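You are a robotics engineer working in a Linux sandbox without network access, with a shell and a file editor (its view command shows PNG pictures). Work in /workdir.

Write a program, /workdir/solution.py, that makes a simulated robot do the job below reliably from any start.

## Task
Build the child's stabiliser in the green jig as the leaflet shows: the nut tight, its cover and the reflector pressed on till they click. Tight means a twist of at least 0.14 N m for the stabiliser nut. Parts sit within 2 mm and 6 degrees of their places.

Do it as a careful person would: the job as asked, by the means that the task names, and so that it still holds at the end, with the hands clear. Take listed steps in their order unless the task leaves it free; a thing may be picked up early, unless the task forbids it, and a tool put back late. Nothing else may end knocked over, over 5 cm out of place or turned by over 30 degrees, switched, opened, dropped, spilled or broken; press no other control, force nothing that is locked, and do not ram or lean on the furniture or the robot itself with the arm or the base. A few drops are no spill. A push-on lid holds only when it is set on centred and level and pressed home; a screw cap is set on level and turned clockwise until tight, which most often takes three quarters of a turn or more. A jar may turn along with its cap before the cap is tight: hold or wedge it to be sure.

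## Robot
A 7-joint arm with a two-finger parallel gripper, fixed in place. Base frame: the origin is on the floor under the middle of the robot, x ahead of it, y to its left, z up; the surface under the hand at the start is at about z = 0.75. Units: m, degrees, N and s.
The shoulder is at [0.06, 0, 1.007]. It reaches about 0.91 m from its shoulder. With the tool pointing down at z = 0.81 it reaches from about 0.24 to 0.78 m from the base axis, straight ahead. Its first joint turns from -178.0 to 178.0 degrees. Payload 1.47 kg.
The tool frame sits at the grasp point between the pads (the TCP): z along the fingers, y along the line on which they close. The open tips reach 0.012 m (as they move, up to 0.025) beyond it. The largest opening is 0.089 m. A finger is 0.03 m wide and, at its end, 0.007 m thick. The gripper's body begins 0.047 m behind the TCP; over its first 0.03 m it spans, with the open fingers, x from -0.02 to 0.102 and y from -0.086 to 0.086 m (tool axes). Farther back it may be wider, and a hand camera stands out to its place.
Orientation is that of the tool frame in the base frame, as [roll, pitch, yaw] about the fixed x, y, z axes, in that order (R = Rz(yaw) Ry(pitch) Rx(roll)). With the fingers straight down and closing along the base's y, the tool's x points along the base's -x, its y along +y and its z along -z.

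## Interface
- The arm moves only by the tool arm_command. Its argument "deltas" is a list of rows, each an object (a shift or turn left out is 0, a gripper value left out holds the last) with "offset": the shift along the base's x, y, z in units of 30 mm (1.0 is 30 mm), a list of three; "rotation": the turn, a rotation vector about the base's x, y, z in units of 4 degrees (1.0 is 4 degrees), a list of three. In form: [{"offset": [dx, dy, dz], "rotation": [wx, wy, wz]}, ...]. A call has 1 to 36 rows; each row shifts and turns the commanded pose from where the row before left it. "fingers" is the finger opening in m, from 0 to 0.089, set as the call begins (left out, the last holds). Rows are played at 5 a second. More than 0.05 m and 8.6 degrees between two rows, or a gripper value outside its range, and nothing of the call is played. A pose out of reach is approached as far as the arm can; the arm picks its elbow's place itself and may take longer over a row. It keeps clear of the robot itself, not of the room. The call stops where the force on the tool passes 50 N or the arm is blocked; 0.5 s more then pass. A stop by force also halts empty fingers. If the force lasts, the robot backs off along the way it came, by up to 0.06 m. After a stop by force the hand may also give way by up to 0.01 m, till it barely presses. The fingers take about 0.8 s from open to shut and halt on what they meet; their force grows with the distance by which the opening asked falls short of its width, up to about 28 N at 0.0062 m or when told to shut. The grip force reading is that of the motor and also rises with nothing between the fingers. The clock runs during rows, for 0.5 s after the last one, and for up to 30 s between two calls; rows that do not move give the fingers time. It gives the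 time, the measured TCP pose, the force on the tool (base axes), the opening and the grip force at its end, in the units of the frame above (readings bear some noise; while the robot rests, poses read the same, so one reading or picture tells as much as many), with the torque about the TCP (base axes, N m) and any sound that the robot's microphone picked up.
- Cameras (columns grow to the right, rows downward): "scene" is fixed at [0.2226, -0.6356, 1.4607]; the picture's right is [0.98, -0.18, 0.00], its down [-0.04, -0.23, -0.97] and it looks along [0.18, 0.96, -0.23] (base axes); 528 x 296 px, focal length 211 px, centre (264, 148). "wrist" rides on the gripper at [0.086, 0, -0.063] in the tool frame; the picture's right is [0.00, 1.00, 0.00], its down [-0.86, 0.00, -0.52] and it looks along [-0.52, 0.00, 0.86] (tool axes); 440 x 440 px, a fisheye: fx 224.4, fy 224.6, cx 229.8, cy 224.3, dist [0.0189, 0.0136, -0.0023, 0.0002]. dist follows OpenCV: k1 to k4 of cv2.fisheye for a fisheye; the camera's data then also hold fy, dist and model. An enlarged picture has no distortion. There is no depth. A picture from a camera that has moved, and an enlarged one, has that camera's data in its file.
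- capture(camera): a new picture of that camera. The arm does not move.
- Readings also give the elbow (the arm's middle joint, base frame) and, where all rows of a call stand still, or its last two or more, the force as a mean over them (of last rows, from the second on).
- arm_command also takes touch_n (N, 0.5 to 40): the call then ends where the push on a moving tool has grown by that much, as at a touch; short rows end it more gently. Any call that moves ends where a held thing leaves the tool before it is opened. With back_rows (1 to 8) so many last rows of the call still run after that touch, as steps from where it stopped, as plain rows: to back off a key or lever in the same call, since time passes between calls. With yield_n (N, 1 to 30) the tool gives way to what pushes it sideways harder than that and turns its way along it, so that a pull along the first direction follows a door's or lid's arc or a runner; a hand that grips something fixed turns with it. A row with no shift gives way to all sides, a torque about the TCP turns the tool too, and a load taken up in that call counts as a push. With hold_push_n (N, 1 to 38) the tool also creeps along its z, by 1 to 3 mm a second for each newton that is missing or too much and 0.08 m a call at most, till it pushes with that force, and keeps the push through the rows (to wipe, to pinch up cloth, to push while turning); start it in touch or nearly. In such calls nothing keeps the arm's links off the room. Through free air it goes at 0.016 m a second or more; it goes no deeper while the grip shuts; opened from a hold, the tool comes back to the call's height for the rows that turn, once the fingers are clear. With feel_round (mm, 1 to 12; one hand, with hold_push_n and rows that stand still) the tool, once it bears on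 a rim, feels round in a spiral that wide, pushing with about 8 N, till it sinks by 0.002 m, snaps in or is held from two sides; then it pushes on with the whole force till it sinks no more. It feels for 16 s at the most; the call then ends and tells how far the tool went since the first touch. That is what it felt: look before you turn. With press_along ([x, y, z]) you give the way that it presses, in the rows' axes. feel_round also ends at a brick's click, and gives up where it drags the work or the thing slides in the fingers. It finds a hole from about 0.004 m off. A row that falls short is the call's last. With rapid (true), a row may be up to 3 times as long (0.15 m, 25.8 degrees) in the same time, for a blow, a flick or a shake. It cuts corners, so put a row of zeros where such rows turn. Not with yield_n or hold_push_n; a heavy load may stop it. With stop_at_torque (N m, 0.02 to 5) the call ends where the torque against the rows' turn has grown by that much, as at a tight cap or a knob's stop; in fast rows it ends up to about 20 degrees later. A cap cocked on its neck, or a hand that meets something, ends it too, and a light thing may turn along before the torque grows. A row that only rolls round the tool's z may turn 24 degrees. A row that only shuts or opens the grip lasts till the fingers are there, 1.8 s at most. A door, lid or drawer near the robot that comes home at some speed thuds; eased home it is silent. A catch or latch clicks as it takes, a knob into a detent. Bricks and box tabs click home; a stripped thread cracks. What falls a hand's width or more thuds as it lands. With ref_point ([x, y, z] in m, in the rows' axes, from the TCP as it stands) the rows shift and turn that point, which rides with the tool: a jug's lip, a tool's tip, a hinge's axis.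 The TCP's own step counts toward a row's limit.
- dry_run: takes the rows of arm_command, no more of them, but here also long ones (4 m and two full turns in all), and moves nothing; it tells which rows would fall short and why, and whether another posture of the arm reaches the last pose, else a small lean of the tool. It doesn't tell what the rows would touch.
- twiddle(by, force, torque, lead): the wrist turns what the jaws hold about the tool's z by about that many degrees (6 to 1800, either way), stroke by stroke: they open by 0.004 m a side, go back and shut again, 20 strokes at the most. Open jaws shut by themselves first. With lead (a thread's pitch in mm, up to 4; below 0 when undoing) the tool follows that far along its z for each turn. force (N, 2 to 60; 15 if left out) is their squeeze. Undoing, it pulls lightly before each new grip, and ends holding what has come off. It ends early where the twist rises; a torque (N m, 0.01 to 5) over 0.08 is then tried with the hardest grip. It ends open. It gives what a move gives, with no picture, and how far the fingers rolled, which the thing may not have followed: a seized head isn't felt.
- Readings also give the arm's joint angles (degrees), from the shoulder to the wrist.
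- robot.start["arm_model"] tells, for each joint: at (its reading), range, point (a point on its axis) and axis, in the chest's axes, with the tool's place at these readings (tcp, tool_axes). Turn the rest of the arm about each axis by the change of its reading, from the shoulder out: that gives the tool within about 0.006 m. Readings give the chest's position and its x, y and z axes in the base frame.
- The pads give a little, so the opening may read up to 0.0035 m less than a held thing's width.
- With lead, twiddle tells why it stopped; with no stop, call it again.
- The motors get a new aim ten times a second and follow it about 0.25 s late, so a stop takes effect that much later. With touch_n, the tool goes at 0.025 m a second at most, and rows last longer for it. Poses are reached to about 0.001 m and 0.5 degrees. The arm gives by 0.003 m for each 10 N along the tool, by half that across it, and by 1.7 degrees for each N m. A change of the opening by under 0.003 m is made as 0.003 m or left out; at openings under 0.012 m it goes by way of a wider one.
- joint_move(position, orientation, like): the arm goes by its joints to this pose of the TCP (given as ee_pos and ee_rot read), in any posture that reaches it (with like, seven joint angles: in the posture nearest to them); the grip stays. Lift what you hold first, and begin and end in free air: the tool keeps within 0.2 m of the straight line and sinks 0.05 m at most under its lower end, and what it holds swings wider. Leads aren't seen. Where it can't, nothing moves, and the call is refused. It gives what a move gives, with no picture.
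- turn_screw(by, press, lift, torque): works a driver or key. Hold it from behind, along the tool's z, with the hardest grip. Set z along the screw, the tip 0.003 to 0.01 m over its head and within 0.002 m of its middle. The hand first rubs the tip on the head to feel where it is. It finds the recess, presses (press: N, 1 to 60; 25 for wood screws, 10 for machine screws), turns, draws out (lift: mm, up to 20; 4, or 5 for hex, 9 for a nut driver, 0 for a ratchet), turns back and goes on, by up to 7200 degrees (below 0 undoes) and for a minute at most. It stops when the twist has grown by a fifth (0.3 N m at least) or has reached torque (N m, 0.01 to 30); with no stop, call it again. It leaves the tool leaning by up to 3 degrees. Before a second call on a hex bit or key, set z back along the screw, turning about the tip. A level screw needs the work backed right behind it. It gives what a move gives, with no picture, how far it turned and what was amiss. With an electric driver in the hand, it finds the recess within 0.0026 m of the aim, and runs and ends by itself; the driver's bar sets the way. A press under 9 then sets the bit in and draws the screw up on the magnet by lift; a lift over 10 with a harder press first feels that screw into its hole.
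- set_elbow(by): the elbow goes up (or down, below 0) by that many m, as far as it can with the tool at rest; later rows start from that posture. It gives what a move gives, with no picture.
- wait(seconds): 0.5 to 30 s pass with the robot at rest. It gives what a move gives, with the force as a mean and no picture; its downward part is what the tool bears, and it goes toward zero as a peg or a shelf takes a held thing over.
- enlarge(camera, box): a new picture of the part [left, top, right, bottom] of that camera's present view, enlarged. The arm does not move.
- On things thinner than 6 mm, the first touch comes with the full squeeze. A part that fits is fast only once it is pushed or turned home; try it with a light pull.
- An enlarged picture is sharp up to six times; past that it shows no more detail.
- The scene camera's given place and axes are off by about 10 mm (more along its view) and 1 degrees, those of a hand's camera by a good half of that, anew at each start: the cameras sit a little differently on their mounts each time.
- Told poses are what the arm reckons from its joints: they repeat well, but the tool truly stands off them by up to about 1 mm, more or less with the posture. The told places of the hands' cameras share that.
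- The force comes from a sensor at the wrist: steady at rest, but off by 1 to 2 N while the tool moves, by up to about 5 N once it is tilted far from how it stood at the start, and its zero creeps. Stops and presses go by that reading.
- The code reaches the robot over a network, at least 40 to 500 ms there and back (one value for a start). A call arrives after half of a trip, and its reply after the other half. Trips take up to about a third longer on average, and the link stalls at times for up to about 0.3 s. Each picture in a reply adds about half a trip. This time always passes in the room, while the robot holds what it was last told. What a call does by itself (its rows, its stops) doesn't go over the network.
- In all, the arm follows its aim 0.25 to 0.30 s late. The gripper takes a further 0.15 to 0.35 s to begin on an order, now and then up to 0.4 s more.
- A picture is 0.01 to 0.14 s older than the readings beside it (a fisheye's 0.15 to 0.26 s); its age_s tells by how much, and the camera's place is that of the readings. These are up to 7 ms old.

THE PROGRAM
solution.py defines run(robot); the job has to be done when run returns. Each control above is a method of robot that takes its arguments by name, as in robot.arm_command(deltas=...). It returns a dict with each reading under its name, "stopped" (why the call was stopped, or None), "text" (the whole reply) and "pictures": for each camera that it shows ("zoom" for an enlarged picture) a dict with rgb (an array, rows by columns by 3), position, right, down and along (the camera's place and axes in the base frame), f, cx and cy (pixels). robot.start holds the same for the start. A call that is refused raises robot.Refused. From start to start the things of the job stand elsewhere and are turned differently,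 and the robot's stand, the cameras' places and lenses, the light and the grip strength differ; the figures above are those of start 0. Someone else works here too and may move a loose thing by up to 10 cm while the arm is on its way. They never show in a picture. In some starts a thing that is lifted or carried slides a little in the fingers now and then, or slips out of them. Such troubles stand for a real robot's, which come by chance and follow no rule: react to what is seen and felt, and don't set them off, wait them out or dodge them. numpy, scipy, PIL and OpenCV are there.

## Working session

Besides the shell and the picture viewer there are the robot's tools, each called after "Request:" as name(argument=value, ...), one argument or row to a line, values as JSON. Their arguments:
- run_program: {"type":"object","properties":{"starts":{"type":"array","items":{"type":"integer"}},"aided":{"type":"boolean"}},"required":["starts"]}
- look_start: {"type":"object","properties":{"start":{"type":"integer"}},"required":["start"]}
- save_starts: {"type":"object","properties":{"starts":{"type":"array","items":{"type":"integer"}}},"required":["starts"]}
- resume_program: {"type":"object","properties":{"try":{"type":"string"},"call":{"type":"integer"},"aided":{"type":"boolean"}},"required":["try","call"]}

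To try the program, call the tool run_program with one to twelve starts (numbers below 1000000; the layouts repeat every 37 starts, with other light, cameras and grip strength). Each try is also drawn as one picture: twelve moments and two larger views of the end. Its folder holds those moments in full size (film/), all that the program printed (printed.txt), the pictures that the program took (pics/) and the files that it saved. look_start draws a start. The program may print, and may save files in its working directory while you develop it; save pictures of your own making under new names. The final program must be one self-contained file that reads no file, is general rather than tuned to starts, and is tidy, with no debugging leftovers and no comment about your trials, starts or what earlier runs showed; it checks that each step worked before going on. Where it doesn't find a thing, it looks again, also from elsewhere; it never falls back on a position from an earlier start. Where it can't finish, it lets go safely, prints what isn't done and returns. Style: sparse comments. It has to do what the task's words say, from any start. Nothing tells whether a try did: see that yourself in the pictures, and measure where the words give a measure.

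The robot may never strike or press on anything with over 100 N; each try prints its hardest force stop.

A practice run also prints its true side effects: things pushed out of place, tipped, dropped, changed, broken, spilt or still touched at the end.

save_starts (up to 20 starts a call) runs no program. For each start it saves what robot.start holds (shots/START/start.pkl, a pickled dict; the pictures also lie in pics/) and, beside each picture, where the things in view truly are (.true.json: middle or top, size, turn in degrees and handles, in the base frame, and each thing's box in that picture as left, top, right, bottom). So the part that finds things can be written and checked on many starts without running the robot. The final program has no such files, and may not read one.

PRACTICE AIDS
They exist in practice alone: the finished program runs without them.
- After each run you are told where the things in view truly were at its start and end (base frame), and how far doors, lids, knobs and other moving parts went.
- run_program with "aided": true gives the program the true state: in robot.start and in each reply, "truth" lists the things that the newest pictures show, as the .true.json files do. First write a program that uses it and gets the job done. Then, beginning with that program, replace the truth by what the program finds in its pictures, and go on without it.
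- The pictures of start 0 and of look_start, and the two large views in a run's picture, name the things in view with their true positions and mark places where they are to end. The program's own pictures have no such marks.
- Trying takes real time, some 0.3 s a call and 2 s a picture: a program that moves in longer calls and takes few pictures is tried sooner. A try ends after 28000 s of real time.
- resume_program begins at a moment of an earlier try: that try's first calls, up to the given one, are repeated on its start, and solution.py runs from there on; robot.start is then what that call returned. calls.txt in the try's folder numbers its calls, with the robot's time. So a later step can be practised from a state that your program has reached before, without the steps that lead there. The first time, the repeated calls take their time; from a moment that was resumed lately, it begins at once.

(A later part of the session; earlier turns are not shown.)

```bash
cd /workdir && cat src/f_hand.py
```

```text
# ---------------------------------------------------------------- picking and placing

TILTS = (0, 10, -10, 20, -20, 30, 38, 45, 52, 60, 64)
Plan = namedtuple("Plan", "tool gap room rough")


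def pad_depth(up, room, across):
    """How deep the fingertips may go past a point with that much room under it, in the tool's axes."""
    return (room - 15 * abs(up[0]) - across * up[0]) / -up[2]


def tilt_of(up):
    return np.degrees(np.arctan2(up[0], -up[2]))


def landings(kind, grip):
    """The leans at which a part that sits so in the hand can be let go, each after its cost; the best first.
    It drops by as much as the fingertips reach below it."""
    squat, own_tilt = kind.size < kind.width, tilt_of(grip.R[:, 2])
    leans = vec(0, 5, 10, 15, *[29] * int(squat), *range(90, 181, 10))
    tilts = own_tilt - np.sign(own_tilt) * leans
    ups = np.array([np.sin(np.radians(tilts)), 0 * tilts, -np.cos(np.radians(tilts))])
    middles, halves = half_hand(kind.width)
    below = (grip(kind.body) @ ups).min(0) - middles @ ups + halves @ np.abs(ups)
    costs = np.where(leans < 90, leans / (6 if squat else 2), leans / 2 - 25) + 5 * np.maximum(below.max(0) - 0.5, 0)
    possible = (below[2:].max(0) < 0) & (np.abs(tilts) < 72)
    return sorted(zip(costs[possible], leans[possible]))


def squared(grip, kind, centring=1):
    """The part's frame in the tool once the pads have set it square and drawn it to the middle."""
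    pivot, axis = grip(kind.grip), np.cross((0, 1, 0), grip.R[:, 2])
    return spins(grip, (np.degrees(np.arcsin(grip.R[1, 2])),), pivot, axis / norm(axis))[0].moved(-pivot * (0, centring, 0))


class Hand(Finder):
    def __init__(self, robot):
        super().__init__(robot)
        self.held = self.grip = None
        self.best_support = 0.0
        self.failed_grips = []

    def grips(self, part, rough):
        """The tool frames from which the fingers can close on the part, with their merits.
        A rough grip is only good for moving the part to a better place; the roughest are canted."""
        kind, axis, lean = part.kind, part.frame.R[:, 2], part.frame.lean
        point = part.frame(kind.grip if lean < 135 else UP * (kind.low + 1.2))
        height = max(2.5, point[2] - self.on_ground(point)[2])
        if kind is LEG:
            best, period, offsets = part.frame.yaw + 180, 360, (0, 180)
        elif 12 < lean < 168 and not (rough and lean < 45):
            best, period, offsets = bearing(axis), 180, [half + off for half in (0, 180) for off in (range(-24, 25, 6) if rough else (0,))]
        else:
            best, period, offsets = part.frame.yaw + 30, kind.period * (kind is NUT), range(0, 360, 5 if rough else 10)
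        for offset, tilt, cant in product(offsets, TILTS + (34, 41, 48, 56) * bool(rough), (10, -10, 20, -20) if rough > 1 else (0,)):
            R = tool_frame(point, best + offset, tilt, cant).R
            own_tilt, roll = tilt_of(axis @ R), self.arm.wrist_roll(Frame(point, R))
            merit = -abs(own_tilt) / 2 - abs(tilt) / 10 - abs(roll + 60) / 50 - max(0, abs(roll) - 150) / 4
            merit -= (abs(wrap(offset, period)) / 2 if period else 0) + abs(cant) / 3
            merit -= 12 * sum(norm(turn_of(R @ tool.R.T)) < 18 and norm(tool.p - point) < 60 for tool in self.failed_grips)
            for across in (0, 5, -5, 9, -9, 12, -12) + (14, -14) * bool(rough):
                deepest = min(14, pad_depth(R[2], height - min(1.5, height / 5) - (kind.width / 2 + 12) * abs(R[2, 1]), across))
                if abs(own_tilt) < 66 and lean < 45 and not rough:
                    deepest = min(deepest, pad_depth(axis @ R, kind.grip[2] - kind.low, across))
                options = []
                for depth in {deepest, min(deepest, 4), min(deepest, 2)} if lean > 45 else {deepest}:
                    if depth > (1.5 + kind.width / 2 * abs(R[2, 1]) if rough else 1.8):
                        tool = Frame(point - R @ vec(across, 0, tip_depth(kind.width) - depth), R)
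                        costs = [cost for cost, _ in landings(kind, tool.inverse() * part.frame)] if lean > 45 else [0]
                        options.append((merit + 3 * min(depth, 15 - abs(across), 6) + depth / 4 - abs(across) / 4 - min(costs, default=80), tool))
                yield from sorted(options, key=lambda option: -option[0])[:1]

    def plan_pick(self, part, more=np.zeros((0, 3)), rough=0):
        """The best way to take the part. Where it is hemmed in, the hand stands aside and one closing
        finger sweeps it to the middle."""
        arm, width, slack = self.arm, part.kind.width, 13 * bool(rough)
        points, own = np.vstack([self.obstacles([part]), more]), part.points()
        points = points[points[:, 2] > self.on_ground(part.frame(part.kind.grip))[2] + 0.5]
        points, clutter = (p[norm(p - part.middle) < 420] for p in (points, self.clutter))
        rolls = part.kind is REFLECTOR or part.frame.lean > 12
        sides = (0,) if self.on_stand(part) or rolls and not rough or rough > 1 else (0, 9, -9, 18, -18, 27, -27)
        options = [(merit + spare / 2 - abs(side) / 2 - (8 + 16 * rolls) * (side != 0), tool, side, width + spare + 2 * abs(side))
                   for merit, tool in self.grips(part, rough) if arm.stretch(tool) < 655 for side in sides for spare in ((7, 4) if rough else (14, 7))]
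        best, plan = -np.inf, None
        for merit, tool, side, gap in sorted(options, key=lambda option: -option[0]):
            if merit + 34 <= best:
                break
            tool, need, room = tool.moved(tool.R[:, 1] * side), max(0.4 if rough else 1.2, (best - merit - 10) / 3), 8
            if gap > OPEN or self.clearance(tool, gap, points[::11]) <= need or not arm.reaches(tool, slack):
                continue
            for up, opening in [(0, gap), (0, width), (0, (gap + width) / 2)] + list(product((8, 18, 35, 60, 90), (gap, width))):
                room = min(room, self.clearance(arm.pulled_in(tool.moved(UP * up)), opening, points))
                if room <= need:
                    break
            else:
                merit += 3 * room + 2 * min(self.clearance(tool, gap, clutter), 5)
                if merit > best and arm.reaches(tool.moved(UP * 40), slack) and self.clearance(tool.moved(UP * 4), gap, own) > 1:
                    best, plan = merit, Plan(tool, gap, room, rough)
        return plan

    def best_plan(self, part):
        plan = self.plan_pick(part)
        for rough, wanted_room in ((1, 3), (2, 1.5)):
            if plan is None or plan.room < wanted_room:
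                plan = max(plan, self.plan_pick(part, rough=rough), key=lambda plan: plan.room - plan.rough if plan else -9)
        return plan

    def lower(self, goal, touch=4):
        """Goes gently to the goal; tells whether it got there untouched."""
        near = goal.moved(UP * 4)
        if self.arm.tool.p[2] > near.p[2] + 2 and not self.arm.move(near, step=4.0, touch_n=touch):
            return False
        return self.arm.move(goal, step=1.5, touch_n=touch)

    def pick(self, part):
        """Takes the part up; tells whether the grip is good enough to mount it with."""
        kind, arm = part.kind, self.arm
        above = self.measure(part)
        plan = self.best_plan(part)
        failures = sum(norm(tool.p - part.middle) < 40 for tool in self.failed_grips)
        cramped = plan is None or plan.room < (8 if failures % 4 == 3 else 1.2)
        if cramped and self.drag(part) or plan is None:
            self.failed_grips.append(part.frame)
            self.forget(part)
            self.turn_wheel_under(part)
            raise Trouble(f"the fingers cannot close on the {kind.name} where it lay")
        self.failed_grips.append(plan.tool)
        arm.fingers(plan.gap)
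        self.go(plan.tool.moved(UP * (part.points()[:, 2].max() - part.frame(kind.grip)[2] + 28)))
        self.forget(part)
        seen = self.pinpoint(part, above)
        tool = upright(seen(kind.grip), wrap(seen.yaw - part.frame.yaw) * bool(kind.period)) * plan.tool.moved(-part.frame(kind.grip))
        part.frame = seen
        thin = seen(kind.grip)[2] - self.on_ground(seen(kind.grip))[2] < 4
        if not self.lower(tool.moved(-UP * 7 * thin), 4):
            if arm.tool.p[2] > tool.p[2] + 2.5:
                raise Trouble(f"the fingers met something beside the {kind.name}")
            arm.shift(UP * (0.1 + max(0, tip_depth(kind.width) - tip_depth(arm.gap)) if thin else 1.0))
        grip = arm.tool.inverse() * part.frame
        arm.fingers(0)
        self.held, self.grip, self.best_support = part, squared(grip, kind), 0.0
        self.check_grip()
        good = not plan.rough and part.frame.lean < 45
        if good:
            self.regauge(5.0 if part.fallen and part.frame.lean > 1 else 0.3)
        on_bolt = self.built and norm((part.frame.p - self.jig.p)[:2]) < 12
        arm.shift(UP * max(20, self.level + 90 - part.frame.p[2] if on_bolt else 0), step=5)
        self.check_grip()
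        self.failed_grips.pop()
        return good

    def plan_drag(self, part):
        """The shut hand's pose on top of the part and a free way along which to draw it into the open, or None."""
        arm, own, points = self.arm, part.points(), self.obstacles([part])
        points = points[norm(points - part.middle) < 420]
        walls = cKDTree(points[points[:, 2] > own[:, 2].min() + 2])
        tall = cKDTree(points[points[:, 2] > own[:, 2].min() + 12, :2])
        top, options = own[own[:, 2] > own[:, 2].max() - 1.5], []

        @lru_cache(None)
        def presses(point):
            tools = [(abs(tilt) / 10 + abs(cant) / 3, tool_frame(point, yaw, tilt, cant) * Frame((15 * np.sign(tilt), 8 * np.sign(cant), -tip_depth(0))))
                     for yaw, tilt, cant in product(range(0, 360, 15), TILTS, (0, 20, -20, 40, -40))]
            return [(cost + abs(arm.wrist_roll(tool)) / 50, tool) for cost, tool in tools if arm.reaches(tool, 10)
                    and self.clearance(tool, 0, points[::5]) > 2 and self.clearance(tool.moved(UP * 2), 0, own) > 0]

        for heading, length in product(range(0, 360, 20), (45, 25)):
            way = upright((0, 0, 0), heading)(length, 0, 0)
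            rooms = [walls.query(own + way * share)[0].min() for share in (0, 0.2, 0.5, 1)]
            if min(rooms) > min(rooms[0] - 0.5, 4) and self.jig.local(own + way)[:, 1].min() > BENCH_FRONT + 20:
                gain = min(tall.query((part.middle + way)[:2])[0], 70) - norm(part.middle + way - arm.shoulder) / 10
                for point in (top.mean(0), (top.mean(0) + 2 * top[np.argmax(top @ way)]) / 3):
                    options += [(gain - cost, len(options) + k, tool, way) for k, (cost, tool) in enumerate(presses(tuple(point)))]
        for _, _, tool, way in sorted(options, reverse=True):
            poses = [tool.moved(way * share) for share in (1, 0.5, 0)] + [arm.pulled_in(tool.moved(UP * up)) for up in (12, 30, 60)]
            if all(self.clearance(pose, 0, points) > 2 and arm.reaches(pose, 10) for pose in poses):
                return tool, way
        return None

    def drag(self, part):
        """Tells whether there was a way to draw the part into the open."""
        arm, plan = self.arm, self.plan_drag(part)
        if plan:
            tool, way = plan
            arm.fingers(0)
            self.go(tool.moved(UP * 25))
            if not self.lower(tool.moved(-UP * 8), 4) and arm.tool.p[2] < tool.p[2] + 4:
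                arm.play(still(6) + [(way / 20, np.zeros(3))] * 20 + still(2), hold_push_n=6, press_along=DOWN)
            arm.shift(UP * 25, step=8)
        return plan is not None

    def tool_over(self, part, height, gap, yaws):
        """An upright tool with its fingertips that high on the part's axis, turned the way that leaves it most room."""
        points = self.obstacles([part])
        tools = [tool_frame(part.frame(0, 0, height) + UP * tip_depth(gap), yaw) for yaw in yaws]
        tools = [tool for tool in tools if self.arm.reaches(tool) and abs(self.arm.wrist_roll(tool)) < 120]
        if not tools:
            raise Trouble("the hand cannot reach over the assembly")
        return max(tools, key=lambda tool: min(self.clearance(tool.moved(UP * 10), gap + 9, points), 12)
                   - abs(wrap(tool.yaw - self.jig.yaw - 180)) / 40)

    def turn_wheel_under(self, part):
        """Turns the mounted wheel by its hub, to bring a part that lies in it round to another side."""
        for wheel in (other for other in self.built if other.kind is WHEEL and norm((part.middle - other.frame.p)[:2]) < RECESS):
            tool = self.tool_over(wheel, 27, WHEEL.width, self.jig.yaw + vec(0, 180))
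            self.arm.fingers(WHEEL.width + 9)
            self.go(tool.moved(UP * 35))
            if self.lower(tool):
                self.arm.twiddle(by=-50, force=10)

    def pinpoint(self, part, above):
        """The part's frame from the earlier picture and one taken just before the grip."""
        kind, view, screens = part.kind, self.look_at(part, 14), self.screens()
        slack = vec(2, 2, 0.7, 0, 0, 3 * bool(kind.period or part.frame.lean > 12)) + vec(0, 0, 0.5, 1, 1, 0) * (kind is LEG)

        def support(frame):
            return fit([view], kind.shape, frame, slack / 10, (0.4,), screens)[1]

        frame = search(view, kind.shape, [part.frame], grid_of(2.1, 0.15), screens)
        frame, _ = fit([above, view], kind.shape, frame, slack, (0.7, 0.4, 0.3), screens, prior=part.frame)
        if support(frame) > (0.3 if part.frame.lean > 45 else 0.55):
            return frame
        # It lies at another height than it seemed, or it has rolled a little.
        ray = (part.middle - above.eye.p) / norm(part.middle - above.eye.p)
        frame = search(view, kind.shape, [part.frame], np.arange(-16, 12, 0.3)[:, None] * ray, screens)
        frame, _ = fit([above, view], kind.shape, frame, slack + (0, 0, 3, 4, 4, 0), (1.5, 1.0, 0.5, 0.3), screens)
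        rolled = search(view, kind.shape, [part.frame], grid_of(10, 0.3), screens)
        rolled, _ = fit([view], kind.shape, rolled, slack * (1, 1, 0.3, 1, 1, 3), (0.7, 0.4, 0.3), screens)
        if part.frame.lean > 12 and support(rolled) > max(0.45, support(frame) + 0.1):
            return rolled
        if support(frame) < (0.3 if part.fallen else 0.45):
            raise Trouble(f"the {kind.name} is no longer where it was")
        return frame

    def holds(self):
        return -4 < self.arm.gap - self.held.kind.width < 2.5

    def check_grip(self):
        if not self.holds():
            raise Trouble(f"the {self.held.kind.name} is not in the fingers")

    def regauge(self, tilt_slack=0.3):
        """Finds how the part now sits in the fingers."""
        self.check_grip()
        part, kind = self.held, self.held.kind
        part.frame = self.arm.tool * self.grip
        view = self.camera.close(part.frame(25, 0, 4), 46) if kind is LEG else self.look_at(part)
        was, y = view.tool * squared(self.grip, kind, 0), view.tool.R[:, 1]
        axis = was.R[:, 2]
        axes, spin = np.c_[np.cross(y, axis), y, axis], 3 * (kind in (BOLT, NUT, LEG))
        starts = spins(was, range(0, 60, 4) if kind.period == 60 else (0,), axis=axis)
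        frame = search(view, kind.shape, starts, grid_of(2, 0.2, *axes.T[:2]))
        slack = (1.5, 0.5, 1.0 if kind is WASHER else 0.15, 0, tilt_slack, spin * (kind is not LEG))
        frame, support = fit([view], kind.shape, frame, slack, (0.6, 0.4, 0.3), axes=axes)
        moved = self.best_support > 0 and norm(frame(kind.grip) - was(kind.grip)) > 1.5
        if moved or support < max(0.62, 0.85 * self.best_support):
            ray = (was(kind.grip) - view.eye.p) / norm(was(kind.grip) - view.eye.p)
            shifts = np.array([ray * a + np.cross(y, ray) * b for a in range(-12, 19, 2) for b in np.arange(-16, 16, 0.3)])
            slid = search(view, kind.shape, spins(was, range(-40, 41, 4), was(kind.grip), y), shifts)
            slid, slid_support = fit([view], kind.shape, slid, (3, 0.5, 3, 0, 4, spin), (0.6, 0.4, 0.3), axes=axes)
            if slid_support > support + (0.02 if self.best_support else 0.12):
                frame, support = slid, slid_support
        self.best_support = max(self.best_support, support)
        x, y, z = view.tool.local(frame(kind.body)).T
        pinched = (np.abs(x) < 17) & (np.abs(y) > kind.width / 2 - 1.5) & (z < tip_depth(kind.width) + 1)
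        if support < max(0.35, 0.68 * self.best_support) or not pinched.any():
            raise Trouble(f"the {kind.name} sits badly in the fingers")
        part.frame, self.grip = frame, view.tool.inverse() * frame

    def tool_for(self, frame):
        return frame * self.grip.inverse()

    def best_of(self, frames, lifts):
        """Of these places for the held part, the one that suits the hand best, or None."""
        arm, points, options = self.arm, self.obstacles(), []
        for frame in frames:
            tools = [self.tool_for(frame.moved(UP * up)) for up in lifts]
            if all(arm.reaches(tool) for tool in tools):
                room = [self.clearance(tool, arm.gap + 9, points) for tool in tools]
                if min(room) > -0.5:
                    side = abs(wrap(tools[0].yaw - self.jig.yaw - 180))
                    options.append((np.minimum(room, 12).sum() - side / 40, len(options), frame))
        return max(options)[2] if options else None

    def load(self):
        return [box.at(self.grip) for box in self.held.kind.boxes]

    def carry(self, frame):
        self.go(self.tool_for(frame), self.load())

    def release(self):
        """Opens the fingers and gives the part that they held."""
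        part, self.held = self.held, None
        part.frame, part.fallen = self.arm.tool * self.grip, False
        self.last_seen[part.kind] = part.middle
        self.arm.fingers(max(self.arm.gap, part.kind.width) + 9)
        return part

    def plan_rest(self):
        """A free place for the held part, as upright as the hand allows, or else lying so that it is easily stood up."""
        kind, points = self.held.kind, np.vstack([self.obstacles(), self.clutter])
        spots, axis = self.free_spots(kind), -self.grip.R[1] * np.sign(tilt_of(self.grip.R[:, 2]))

        def handy(frame):
            plan = self.plan_pick(Part(kind, frame))
            return plan and plan.room > 5 and self.arm.reaches(plan.tool, -5) and any(cost < 8 for cost, _ in landings(kind, plan.tool.inverse() * frame))

        for (_, lean), spot in product(landings(kind, self.grip), spots):
            R = turn(*axis * lean)
            frame = Frame(spot - R @ kind.middle * (1, 1, 0) - UP * (kind.body @ R[2]).min(), R)
            frames = [frame for frame in spins(frame, range(0, 360, 15), spot)
                      if self.jig.local(frame(kind.body))[:, 1].min() > BENCH_FRONT + 15
                      and min(box.at(frame).distance(points).min() for box in kind.boxes) > 4 and (lean != 90 or handy(frame))]
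            frame = self.best_of(frames, (0, 30))
            if frame:
                return frame
        raise Lost(f"the {kind.name} cannot be put down")

    def put_down(self):
        frame = self.plan_rest()
        self.carry(frame.moved(UP * 18))
        self.lower(self.tool_for(frame.moved(-UP * 15)), 3)
        part = self.release()
        self.arm.rest()
        self.arm.shift(UP * 45, step=10)
        if frame.lean < 12:
            self.note(Part(part.kind, upright(frame.p, frame.yaw)))
```

```bash
cd /workdir && cat src/g_job.py dev.py off.py rs.sh mk.sh lg.sh resume_t.py
```

```text
# ---------------------------------------------------------------- the job

# Each part's foot is lowered from the entry, where it meets the assembly, to where it stops; it ends at its seat.
Step = namedtuple("Step", "name kind x entry stop seat")
STEPS = [Step("bolt", BOLT, 0, 17.3, 12.5, 12.5),
         Step("first washer", WASHER, 0, 77, 21, 18.4),
         Step("bush", BUSH, 0, 77, 21.5, 21.5),
         Step("wheel", WHEEL, 0, 77, 20.9, 20.9),
         Step("second washer", WASHER, 0, 77, 57, 55),
         Step("leg", LEG, 0, 77, 58.5, 58.5),
         Step("third washer", WASHER, 0, 77, 64, 61.5),
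         Step("nut", NUT, 0, 77, 73.5, 64.3),
         Step("cover", COVER, 0, 73, 66.2, 64.5),
         Step("reflector", REFLECTOR, REFLECTOR_HOLE, 61.5, 58.5, 56.5)]
TIGHT = 0.2
ATTEMPTS = 14


class Job(Hand):
    def __init__(self, robot):
        super().__init__(robot)
        self.todo = list(STEPS)
        self.placed = None
        self.clicks = self.vain_searches = 0

    def build(self):
        self.persist(self.find_way_about, "finding the jig and the parts", 3)
        while self.todo:
            self.placed, self.clicks, self.vain_searches = None, self.arm.clicks, 0
            self.persist(self.mount, self.todo[0].name, ATTEMPTS)
            self.todo.pop(0)

    def persist(self, action, name, attempts):
        for _ in range(attempts):
            try:
                return action()
            except (Trouble, self.arm.robot.Refused) as trouble:
                print(f"{name}: {trouble}")
                self.arm.rest()
        raise Lost(f"{name}: too many attempts")

    def wanted(self):
        return [step.kind for step in self.todo]

    def find_way_about(self):
        self.find_jig()
        self.calibrate()
        self.survey(self.wanted())

    def mount(self):
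        step = self.todo[0]
        self.free_hand()
        if not self.placed:
            self.check_assembly(step)
        if not self.placed:
            self.find_missing()
            self.clear_way()
            self.fetch(step.kind)
            self.insert(step)
        if step.kind is NUT:
            self.tighten(step)
        if step.kind in (COVER, REFLECTOR):
            self.press_home(step)

    def free_hand(self):
        """Brings the hand up and empty, whatever went wrong before."""
        if self.held and not self.holds():
            self.release()
        if self.clearance(self.arm.tool, self.arm.gap, self.obstacles(), self.load() if self.held else ()) < 10:
            on_axis = norm((self.arm.tool.p - self.jig.p)[:2]) < 70
            self.arm.shift(UP * max(20, self.level + (135 if on_axis else 80) - self.arm.tool.p[2]), step=8)
        if self.held:
            self.put_down()

    def find_missing(self):
        """Where a search finds nothing or a stand has moved, the whole bench is taken in anew."""
        for _ in range(4):
            kind = next((kind for kind in self.wanted() if self.lacks(kind)), None)
            if kind is None:
                return
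            expected, part = self.last_seen.get(kind), self.seek(kind)
            self.vain_searches += part is None
            if self.vain_searches > 2:
                raise Lost(f"the {kind.name} is nowhere to be seen")
            if part is None or self.on_stand(part) and expected is not None and norm(part.middle - expected) > 15:
                self.survey(self.wanted())
        raise Trouble("parts are missing")

    def lacks(self, kind):
        return sum(part.kind is kind for part in self.loose) < self.wanted().count(kind)

    def seat(self, step, height):
        return self.jig * Frame((step.x, 0, height))

    def clear_way(self):
        """Moves aside the parts that the wheel and the leg would cover or hem in."""
        coming = [Part(step.kind, self.seat(step, step.seat)) for step in self.todo if step.kind in (WHEEL, LEG)]
        if len(coming) < 2:
            return
        points = np.vstack([part.points() for part in coming])
        for part in [part for part in self.loose if part.kind not in (BOLT, BUSH, WHEEL, LEG, self.todo[0].kind)]:
            away = norm((part.middle - self.jig.p)[:2])
            if away < 130 and not self.on_stand(part):
                plan = self.plan_pick(part, points) if away > 62 + part.kind.size else None
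                if plan is None or plan.room < 3:
                    self.pick(part)
                    self.put_down()
        self.find_missing()

    def fetch(self, kind):
        """Takes up a part of this kind; one that lies or is hard to get at is first stood up in the open."""
        for _ in range(4):
            parts = [part for part in self.loose if part.kind is kind]
            if self.pick(min(parts, key=lambda part: (self.on_stand(part), norm(part.middle - self.arm.shoulder)))):
                return
            self.put_down()
            self.find_missing()
        raise Trouble(f"the {kind.name} does not stay upright")

    def height(self):
        return (self.arm.tool * self.grip).p[2] - self.level

    def plan_seat(self, step):
        frames = spins(self.seat(step, step.stop), range(0, 360, step.kind.period or 10))
        seat = self.best_of(frames, (2, step.entry - step.stop + 2, step.entry - step.stop + 20))
        if seat is None:
            raise Trouble(f"the {step.kind.name} needs another grip")
        return seat

    def insert(self, step):
        kind, arm, rise = step.kind, self.arm, step.entry - step.stop
        self.carry(self.plan_seat(step).moved(UP * (rise + 15)))
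        self.regauge()
        seat = self.plan_seat(step)
        self.carry(seat.moved(UP * (rise + 15)))
        self.lower(self.tool_for(seat.moved(UP * (rise + 2.5))))
        for attempt in range(3):
            self.regauge()
            arm.move(self.tool_for(seat.moved(UP * (rise + 2))), step=1.5, touch_n=4)
            if self.slide_on(step, attempt == 0):
                break
            arm.shift(UP * max(2, step.entry + 3 - self.height()), step=3)
        else:
            raise Trouble(f"the {kind.name} does not go on")
        if kind in (COVER, REFLECTOR) and arm.clicks == self.clicks:
            if self.height() < step.stop - 3.3:
                raise Trouble(f"the {kind.name} does not meet its seat")
            arm.shift(-UP * 14, step=1.0, touch_n=30)
        self.release()
        arm.shift(UP * (rise + 30))
        self.confirm(step, [self.camera.close(seat(kind.middle), kind.size * 1.1 + 12)])
        if not self.placed:
            raise Trouble(f"the {kind.name} is not seen on its seat")

    def descend(self, step):
        """Lowers the part till it touches; gives how far it is from its stop."""
        self.check_grip()
        self.arm.shift(UP * (step.stop - 4 * (step.kind is not WASHER) - self.height()), step=1.5, touch_n=4)
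        self.check_grip()
        return self.height() - step.stop

    def slide_on(self, step, first):
        """Tells whether the part got down to its stop. One that touches at another height than
        expected sits nearer to or farther from the camera than it seemed."""
        arm, rise = self.arm, step.entry - step.stop
        short = self.descend(step)
        if short < min(4, 0.3 * rise):
            return True
        if first and short > 0.6 * rise and 1.5 < abs(short - rise) < 7:
            ray = self.grip(step.kind.grip) - self.camera.mount.p
            self.grip = self.grip.moved(ray * (rise - short) / (arm.tool.R[2] @ ray))
            return False
        arm.play(still(8), hold_push_n=8, feel_round=3, press_along=DOWN)
        if not arm.reply["stopped"] and self.height() > step.stop + short - 1.5:
            return False
        return arm.clicks > self.clicks or self.descend(step) < min(4, 0.6 * rise)

    def find_on_axis(self, step, views, top):
        """The part's frame where it sits on its axis, from its seat up to the top height, and the share of it found."""
        kind, post = step.kind, [POST.at(self.jig)]
        frames = spins(self.seat(step, step.seat), range(0, 60, 4) if kind.period == 60 else range(-3, 4) if kind is LEG else (0,))
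        shifts = np.array([shift + UP * z for z in np.arange(-2, top - step.seat, 0.3) for shift in grid_of(0.5, 0.5)])
        frame = rank(views, kind.shape, frames, shifts, post)[0]
        return fit(views, kind.shape, frame, (0.5, 0.5, 1, 0.5, 0.5, 1.0 * bool(kind.period)), boxes=post)

    def confirm(self, step, views):
        """Counts the part as placed if the views show it on its seat."""
        frame, support = self.find_on_axis(step, views, step.stop + 3)
        if support > step.kind.bar and step.seat - 2.5 < frame.p[2] - self.level < step.stop + (4.5 if len(views) == 1 else 3):
            self.placed = Part(step.kind, frame)
            self.built.append(self.placed)

    def check_assembly(self, step):
        """A part that left the fingers over its seat may have fallen into place, or hang on the bolt."""
        kind, seat = step.kind, Part(step.kind, self.seat(step, step.seat))
        if not self.lacks(kind) or kind not in self.last_seen or norm((self.last_seen[kind] - seat.middle)[:2]) > 30:
            return
        self.arm.fingers(OPEN)
        views = self.look_round(seat.middle + UP * (step.entry - step.seat) / 2, kind.size * 1.1 + 40)
        if len(views) < 2:
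            raise Trouble("the assembly cannot be looked at")
        self.confirm(step, views)
        if not self.placed:
            leaning = [spun for lean in (0, 6, 12, 20, 30) for spun in spins(seat.frame * Frame((0, 0, 0), turn(0, lean, 0)), range(0, 360, 360 // (lean // 2 + 1)))]
            shifts = np.array([shift + UP * z for z in np.arange(step.stop - step.seat + 2, step.entry - step.seat + 3, 1.0) for shift in grid_of(3, 1)])
            frame = rank(views, kind.shape, leaning, shifts, blur=0.6)[0]
            frame, support = fit(views, kind.shape, frame, (2, 2, 2, 5, 5, 20 * bool(kind.period)), (1.5, 1.0, 0.5, 0.3))
            if support > kind.bar and frame.p[2] - self.level > step.stop + 1.5:
                self.note(Part(kind, frame, fallen=True))

    def look_again(self, step):
        """Measures the placed part anew, from where the hand is or else from all round."""
        part = self.placed
        frame, support = self.find_on_axis(step, [self.look_at(part, 14)], step.stop + 4)
        if support < part.kind.bar:
            frame, support = self.find_on_axis(step, self.look_round(part.middle, part.kind.size + 30) or [self.look_at(part)], step.stop + 4)
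        if support < part.kind.bar - 0.1:
            self.unseat()
        part.frame = frame
        return frame.p[2] - self.level

    def unseat(self):
        part, self.placed = self.placed, None
        self.built.remove(part)
        self.last_seen[part.kind] = part.middle
        raise Trouble(f"the {part.kind.name} is not on its seat")

    def tighten(self, step):
        arm, nut = self.arm, self.placed
        for _ in range(6):
            tool = self.tool_over(nut, NUT.low, NUT.width, nut.frame.yaw + np.arange(30, 360, 60))
            arm.fingers(NUT.width + 9)
            self.go(tool.moved(UP * 25))
            self.lower(tool)
            stopped = arm.twiddle(by=1800, force=15, torque=TIGHT, lead=1.5)["stopped"] or ""
            height = self.look_again(step)
            if "torque asked" in stopped:
                if height < step.seat + 3.5:
                    return
                self.lower(self.tool_over(nut, NUT.low, NUT.width, [arm.tool.yaw]))
                arm.twiddle(by=-180, force=30, lead=-1.5)
                self.look_again(step)
        raise Trouble("the nut is not tight")

    def press_home(self, step):
        """Presses the part from above with the shut fingers, unless it has clicked and sits home."""
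        arm, part = self.arm, self.placed
        if arm.clicks > self.clicks and part.frame.p[2] - self.level < step.seat + 1.5:
            return
        tool = self.tool_over(part, part.kind.body[:, 2].max(), 0, self.jig.yaw + np.arange(0, 360, 30))
        self.go(tool.moved(UP * 25))
        arm.fingers(0)
        self.lower(tool.moved(-UP * 5))
        if arm.tool.p[2] > tool.p[2] + 4:
            self.unseat()
        arm.shift(-UP * 18, step=1.0, touch_n=34)
        arm.shift(UP * 35)
        arm.fingers(part.kind.width + 9)
        if self.look_again(step) > step.seat + (2 if arm.clicks > self.clicks else 0.8):
            raise Trouble(f"the {part.kind.name} did not click home")

    def stand_clear(self):
        """Lets go of anything still held, on whatever is under it, and lifts the hand away."""
        arm = self.arm
        arm.rest()
        if self.held:
            arm.shift(UP * min(-1, self.level + 20 - arm.tool.p[2]), step=4, touch_n=3)
            self.release()
        if not (self.leaflet and self.look_from(self.jig(40, -30, 60), 240, np.zeros(3), 120)):
            arm.shift(UP * max(5, self.level + 220 - arm.tool.p[2]), step=5, touch_n=5)


def run(robot):
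    job = Job(robot)
    try:
        job.build()
        print("The stabiliser is built.")
    except (Lost, robot.Refused) as reason:
        print(f"Not done: {', '.join(step.name for step in job.todo)} ({reason})")
    job.stand_clear()

import pickle,time
np.set_printoptions(precision=1,suppress=True,linewidth=190)
_log=open('log.txt','w')
def log(*a): print(*a,file=_log,flush=True)
_fit=fit; _n=[0]
def _draw(view,pts,img):
    for p in view.project(pts):
        if np.isfinite(p).all() and abs(p).max()<5000: cv2.circle(img,(int(round(p[0]*8)),int(round(p[1]*8))),6,(255,0,0),-1,cv2.LINE_AA,3)
def dump(v): return dict(rgb=v.rgb,told=(v.told.p,v.told.R),eye=(v.eye.p,v.eye.R),tool=(v.tool.p,v.tool.R),gap=v.gap,focal=v.focal,centre=v.centre,dist=v.dist)
import sys
def fit(views,shape,frame,*a,**k):
    F,s=_fit(views,shape,frame,*a,**k)
    if shape not in (jig_shape,sheet_shape,socket_shape) and sys._getframe(1).f_code.co_name not in ('<genexpr>',):
        v=views[-1]; img=v.rgb.copy(); _draw(v,F(v.outline(shape,F)[::2,:3]),img); _n[0]+=1
        who=sys._getframe(1).f_code.co_name
        cv2.imwrite(f'o{_n[0]:03d}_{shape.__self__.name}_{who}_{int(s*100)}.jpg',img[...,::-1])
        pickle.dump((dump(v),(frame.p,frame.R),(F.p,F.R)),open(f'v{_n[0]:03d}.pkl','wb'))
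        log(f'     o{_n[0]:03d} {who} {shape.__self__.name} {s:.2f}',JOB[0].jig.local(F.p),f'lean {F.lean:.0f} moved',JOB[0].arm.tool.R.T@(F.p-frame.p))
    return F,s
JOB=[None]
def _extra(r):
    known=('time','ee_pos','ee_rot','wrist_force','mean force','ft_torque','finger_gap','grasp_force','joint angles','elbow','chest position','chest axes','text','pictures','truth','stopped','stops so far')
    return {k:v for k,v in r.items() if k not in known and 'joints allow' not in k and 'stopped in' not in k}
_play=Arm.play
def play(s,steps,**k):
    ok=_play(s,steps,**k); j=JOB[0]
    if j and j.jig and ('touch_n' in k or 'hold_push_n' in k) and (not ok or 'hold_push_n' in k or k['touch_n']>10):
        log('      push',k.get('touch_n','feel'),'foot' if j.held else 'tip',j.jig.local((s.tool*j.grip).p if j.held else s.tool(0,0,tip_depth(s.gap))),'F',s.force,'gap',round(s.gap,1))
    return ok
Arm.play=play
_read=Arm.read
def read(s,r):
    x=_extra(r); st=r.get('stopped') or ''
    if hasattr(s,'reply') and (x or (st and 'changed by as much' not in st)): log('      reply',r['time'],st[:110],str(x).replace('out of reach, approached as far as the arm can','OOR')[:90],np.round(r['joint angles']) if 'reach' in str(x) else '')
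    return _read(s,r)
Arm.read=read
def _plain(x):
    if isinstance(x,Kind): return ('K',x.name)
    if isinstance(x,Step): return ('S',x.name)
    if isinstance(x,(Frame,Box,Part,Arm,Camera,Job,View)): return ('O',type(x).__name__,{k:_plain(v) for k,v in vars(x).items() if k not in ('robot','reply','smooth') and not (k=='arm' and isinstance(x,Camera))})
    if isinstance(x,list): return [_plain(v) for v in x]
    if isinstance(x,dict): return ('D',[(_plain(k),_plain(v)) for k,v in x.items()])
    return x
_k=[0]
def snap(s):
    _k[0]+=1; pickle.dump(_plain(s),open(f's{_k[0]}.pkl','wb')); return f's{_k[0]}'
def _wrap(cls,name,after=None):
    f=getattr(cls,name)
    def g(s,*a,**k):
        JOB[0]=s; t=time.process_time()
        if not after: log(f'[{s.arm.reply["time"]:.0f}s] {name}',*[getattr(x,'name',None) or x.kind.name for x in a])
        try: r=f(s,*a,**k)
        except (Trouble,Lost) as e: log('  TROUBLE in',name,e,snap(s) if not hasattr(e,'s') else ''); e.s=1; raise
        if after: log(f'  {name} cpu {time.process_time()-t:.1f}',after(s,r,*a))
        return r
    setattr(cls,name,g)
for _m in ('insert','pick','put_down','seek','press_home','drag'): _wrap(Job,_m)
_wrap(Job,'plan_drag',lambda s,r,*a:r and (np.round(tool_angles(r[0])),s.jig.R.T@r[1]))
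_wrap(Job,'calibrate',lambda s,r:(s.jig.p,round(s.jig.yaw,1)))
_wrap(Job,'survey',lambda s,r,*a:' '.join(p.kind.name[:4]+str(s.jig.local(p.frame.p).round().astype(int).tolist()).replace(' ','')+(f'^{p.frame.lean:.0f}' if p.frame.lean>1 else '') for p in s.loose)+f' clutter {len(s.clutter)} bulk {len(s.bulk)}')
_pp=Job.plan_pick
_wrap(Job,'plan_pick',lambda s,r,p,*a:p.kind.name+' '+(f'angles {np.round(tool_angles(r[0]))} gap {r[1]} room {r[2]:.1f}{" ROUGH"*r[3]} pad {r[0].local(p.frame(p.kind.grip))}' if r else 'None'))
_pp2=Job.plan_pick
def plan_pick(s,*a,**k): return (_pp if sys._getframe(1).f_code.co_name=='handy' else _pp2)(s,*a,**k)
Job.plan_pick=plan_pick
_sight=Finder.map_bench
def map_bench(s,sights):
    pickle.dump(dict(views=[dump(x.view) for x in sights],jig=(s.jig.p,s.jig.R),leaflet=(s.leaflet.p,s.leaflet.R),tint=s.bench_tint,built=[(p.kind.name,p.frame.p,p.frame.R) for p in s.built]),open(f'survey{_n[0]}.pkl','wb'))
    return _sight(s,sights)
Finder.map_bench=map_bench
NAMES={'stabiliser axle bolt':'bolt','stabiliser washer':'washer','brass wheel bush':'bush','pink stabiliser wheel':'wheel','white stabiliser leg':'leg','stabiliser nut':'nut','black nut cover':'cover','round orange reflector':'reflector'}
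TRUTH=[[]]
_init=Arm.__init__
def _arm_init(s,robot):
    en=robot.enlarge
    def enlarge(**k):
        r=en(**k); TRUTH[0]=r.get('truth') or []; return r
    robot.enlarge=enlarge; _init(s,robot)
Arm.__init__=_arm_init
def _true(s,part):
    t=[x for x in TRUTH[0] if NAMES.get(x['name'])==part.kind.name]
    if not t: return ''
    x=min(t,key=lambda x:norm(vec(*x['centre'])*1e3-part.middle))
    return f"true-est {vec(*x['centre'])*1e3-part.middle} tilt {x['tilt']} est {part.frame.lean:.0f}"
_wrap(Job,'measure',lambda s,r,p:_true(s,p))
_wrap(Job,'regauge',lambda s,r,*a:_true(s,s.held)+f' gap {s.arm.gap:.1f}')

_fp=find_pose
def find_pose(sights,kind,guess,known,boxes,floor):
    F,sup=_fp(sights,kind,guess,known,boxes,floor); j=JOB[0]; level=j.level; _n[0]+=1; ims=[]
    for x in sights:
        img=x.view.rgb.copy()
        if F: _draw(x.view,F(x.view.outline(kind.outline,F)[::2,:3]),img)
        ims.append(img)
    cv2.imwrite(f'o{_n[0]:03d}_{kind.name}_locate_{int(sup*100)}.jpg',np.hstack(ims)[...,::-1])
    pickle.dump(dict(views=[dump(x.view) for x in sights],kind=kind.name,guess=guess,known=known,boxes=[(b.span,b.frame.p,b.frame.R) for b in boxes],level=level,tint=j.bench_tint,truth=TRUTH[0]),open(f'l{_n[0]:03d}.pkl','wb'))
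    log(f'     o{_n[0]:03d} LOCATE {kind.name} guess',j.jig.local(guess),f'{sup:.2f}',*((j.jig.local(F(kind.middle)),_true(j,Part(kind,F)) or f'lean {F.lean:.0f}') if F else ()))
    return F,sup
_wrap(Job,'plan_rest',lambda s,r:f'{s.jig.local(r.p)} lean {r.lean:.0f} tool {np.round(tool_angles(s.tool_for(r)))}')
_sc=Job.stand_clear
def stand_clear(s):
    _sc(s)
    if s.jig:
        try:
            s.arm.fingers(OPEN); s.go(s.viewpoint(s.jig(30,0,60),150,s.jig.R@vec(0,-95,0))); cv2.imwrite('end.jpg',s.camera.close(s.jig(40,0,55),110).rgb[...,::-1])
            log('END',s.arm.clicks,*[f"{NAMES[x['name']]}{s.jig.local(vec(*x['centre'])*1e3).round(1).tolist()}" for x in TRUTH[0] if x['name'] in NAMES])
        except Trouble: pass
Job.stand_clear=stand_clear

_tg=Arm.tangled
def tangled(s):
    t=_tg(s); d=s.joints[4:]-s.wrist_angles(s.tool)
    if t or abs(d[2])>25: log('      POSTURE',t,s.joints.round(),s.wrist_angles(s.tool).round())
    return t
Arm.tangled=tangled

_re=Arm.raise_elbow
def raise_elbow(s):
    r=s.reply; _re(s)
    if s.reply is not r: log('      ELBOW',r['elbow'],s.reply['elbow'],np.round(r['joint angles']),s.joints.round(),'dt %.1f'%(s.reply['time']-r['time']),'moved',vec(*s.reply['ee_pos'])*1e3-vec(*r['ee_pos'])*1e3)
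Arm.raise_elbow=raise_elbow
ATTEMPTS=7
import pickle,glob,sys,time
for f in sorted(glob.glob('/workdir/src/*.py')): exec(compile(open(f).read(),f,'exec'))
np.set_printoptions(precision=2,suppress=True,linewidth=170)
from PIL import Image
def mk(d):
    v=View.__new__(View)
    v.rgb=d['rgb']; v.smooth=cv2.GaussianBlur(v.rgb.astype(np.float32),(0,0),0.8)
    v.told=Frame(*d['told']); v.eye=Frame(*d['eye']); v.tool=Frame(*d['tool']); v.gap=d['gap']; v.focal=d['focal']; v.centre=d['centre']; v.dist=d['dist']
    return v
def load(run):
    L=pickle.load(open(f'/workdir/runs/{run}/log.pkl','rb'))
    L['cal']=[mk(d) for d in L['cal']]
    L['views']=[(mk(a),mk(b)) for a,b in L['views']]
    L['jig']=Frame(*L['jig']); L['leaflet']=Frame(*L['leaflet'])
    return L
RUNS=['009_start0']+[f'010_start{k}' for k in (1,2,4,7,8,9,12,13,16,18)]
def draw(view,pts,img=None,k=2,col=(255,0,0),r=1):
    if img is None: img=cv2.resize(view.rgb,None,fx=k,fy=k,interpolation=cv2.INTER_CUBIC)
    for p in (view.project(pts)+0.5)*k-0.5:
        if np.isfinite(p).all() and abs(p).max()<5000: cv2.circle(img,(int(round(p[0]*8)),int(round(p[1]*8))),r*6,col,-1,cv2.LINE_AA,3)
    return img
def sheet(ims,cols,size=None,out='/workdir/pics/a.png'):
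    if size: ims=[cv2.resize(i,(size,int(size*i.shape[0]/i.shape[1])),interpolation=cv2.INTER_AREA if size<i.shape[1] else cv2.INTER_CUBIC) for i in ims]
    h=max(i.shape[0] for i in ims); w=max(i.shape[1] for i in ims)
    o=np.zeros((h*((len(ims)+cols-1)//cols),w*cols,3),np.uint8)
    for k,i in enumerate(ims): o[k//cols*h:k//cols*h+i.shape[0],k%cols*w:k%cols*w+i.shape[1]]=i
    Image.fromarray(o).save(out)
import json
def pic(path,E=Frame((0,0,0)),gap=88):
    d=json.load(open(path+'.json')); d=dict(d); d['rgb']=np.array(Image.open(path+'.png').convert('RGB'))
    return d
NAMES={'stabiliser axle bolt':BOLT,'stabiliser washer':WASHER,'brass wheel bush':BUSH,'pink stabiliser wheel':WHEEL,'white stabiliser leg':LEG,'stabiliser nut':NUT,'black nut cover':COVER,'round orange reflector':REFLECTOR}
def truth(L):
    o=[]
    for x in L['truth']:
        if x['name'] in NAMES:
            k=NAMES[x['name']]; F=upright((x['centre'][0]*1e3,x['centre'][1]*1e3,x['foot_top_z'][0]*1e3),x['yaw'])
            o.append(Part(k,F*Frame((-76,0,0)) if k is LEG else F))
    return o
def screens(L): return [SHEET.at(L['leaflet']*SHEET_SLOPE),POST.at(L['jig'])]
def survey(run,k):
    d=pickle.load(open(f'/workdir/runs/{run}/survey{k}.pkl','rb')); d['views']=[mk(v) for v in d['views']]; d['jig']=Frame(*d['jig']); d['leaflet']=Frame(*d['leaflet']); return d
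def crop(v,p,r,size=300):
    x,y=v.project(p); h=r*v.scale(p); k=size/2/h
    return cv2.warpAffine(v.rgb,np.array([[k,0,size/2-k*x],[0,k,size/2-k*y]]),(size,size),flags=cv2.INTER_CUBIC)

def unsnap(run,k):
    def un(x):
        if isinstance(x,list): return [un(v) for v in x]
        if isinstance(x,tuple) and x and isinstance(x[0],str):
            if x[0]=='K': return globals()[x[1].upper()]
            if x[0]=='S': return [s for s in STEPS if s.name==x[1]][0]
            if x[0]=='D': return {un(a):un(b) for a,b in x[1]}
            if x[0]=='O':
                o=object.__new__(globals()[x[1]]); vars(o).update({k:un(v) for k,v in x[2].items()}); return o
        return x
    s=un(pickle.load(open(f'/workdir/runs/{run}/s{k}.pkl','rb'))); s.camera.arm=s.arm; return s
#!/bin/bash
# rs.sh RUN k nsteps natt [extra]: builds a solution that goes on from snapshot k; prints the call to resume at
cd /workdir; python3 - "$@" <<'P'
import sys,pickle
run,k,n,a=sys.argv[1:5]
b=open(f'runs/{run}/s{k}.pkl','rb').read()
open('resume.py','w').write(f"\nSNAP='{b.hex()}'\nNSTEPS={n};NATT={a}\n"+open('resume_t.py').read())
import re
log=open(f'runs/{run}/log.txt').read().split('\n')
i=[j for j,l in enumerate(log) if l.endswith(f' s{k}')][0]
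t=[l for l in log[:i] if l.startswith('[')][-1]; print(t,log[i]); t=float(t[1:t.index('s')])
C=open(f'runs/{run}/calls.txt').read().split('\n')
print([c for c in C if c and t-3<float(c.split()[1])<t+45])
P
./mk.sh resume.py "${@:5}"
#!/bin/bash
cd /workdir; cat src/[a-g]_*.py dev.py "$@" > solution.py; python3 -m pyflakes solution.py 2>/dev/null | grep -v redefinition | head
python3 -c "import ast;ast.parse(open('/workdir/solution.py').read())"
#!/bin/bash
grep -vE "^     o[0-9]+ (pinpoint|measure|regauge) .* (0\.[6-9][0-9]|1\.00) |regauge cpu|measure cpu|pick (bolt|washer|bush|wheel|leg|nut|cover|refl)|reply [0-9.]+ +\{'hardest|survey cpu|calibrate cpu" runs/$1/log.txt | sed 's/  */ /g; s/\[ /[/g; s/ \]/]/g' | cut -c1-${2:-130}

def _un(x):
    if isinstance(x,list): return [_un(v) for v in x]
    if isinstance(x,tuple) and x and isinstance(x[0],str):
        if x[0]=='K': return globals()[x[1].upper()]
        if x[0]=='S': return [s for s in STEPS if s.name==x[1]][0]
        if x[0]=='D': return {_un(a):_un(b) for a,b in x[1]}
        if x[0]=='O':
            o=object.__new__(globals()[x[1]]); vars(o).update({k:_un(v) for k,v in x[2].items()}); return o
    return x
def run(robot):
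    job=_un(pickle.loads(bytes.fromhex(SNAP))); job.camera.arm=job.arm; job.arm.robot=robot; JOB[0]=job
    en=robot.enlarge
    def enlarge(**k):
        r=en(**k); TRUTH[0]=r.get('truth') or []; return r
    robot.enlarge=enlarge
    job.arm.rest(); job.arm.aim=job.arm.tool
    try:
        first=True
        for _ in range(NSTEPS):
            if not job.todo: break
            if not first: job.placed,job.clicks,job.vain_searches=None,job.arm.clicks,0
            first=False
            job.persist(job.mount,job.todo[0].name,NATT); job.todo.pop(0)
        print('ok')
    except Lost as e: print('lost',e)
    job.stand_clear()
```

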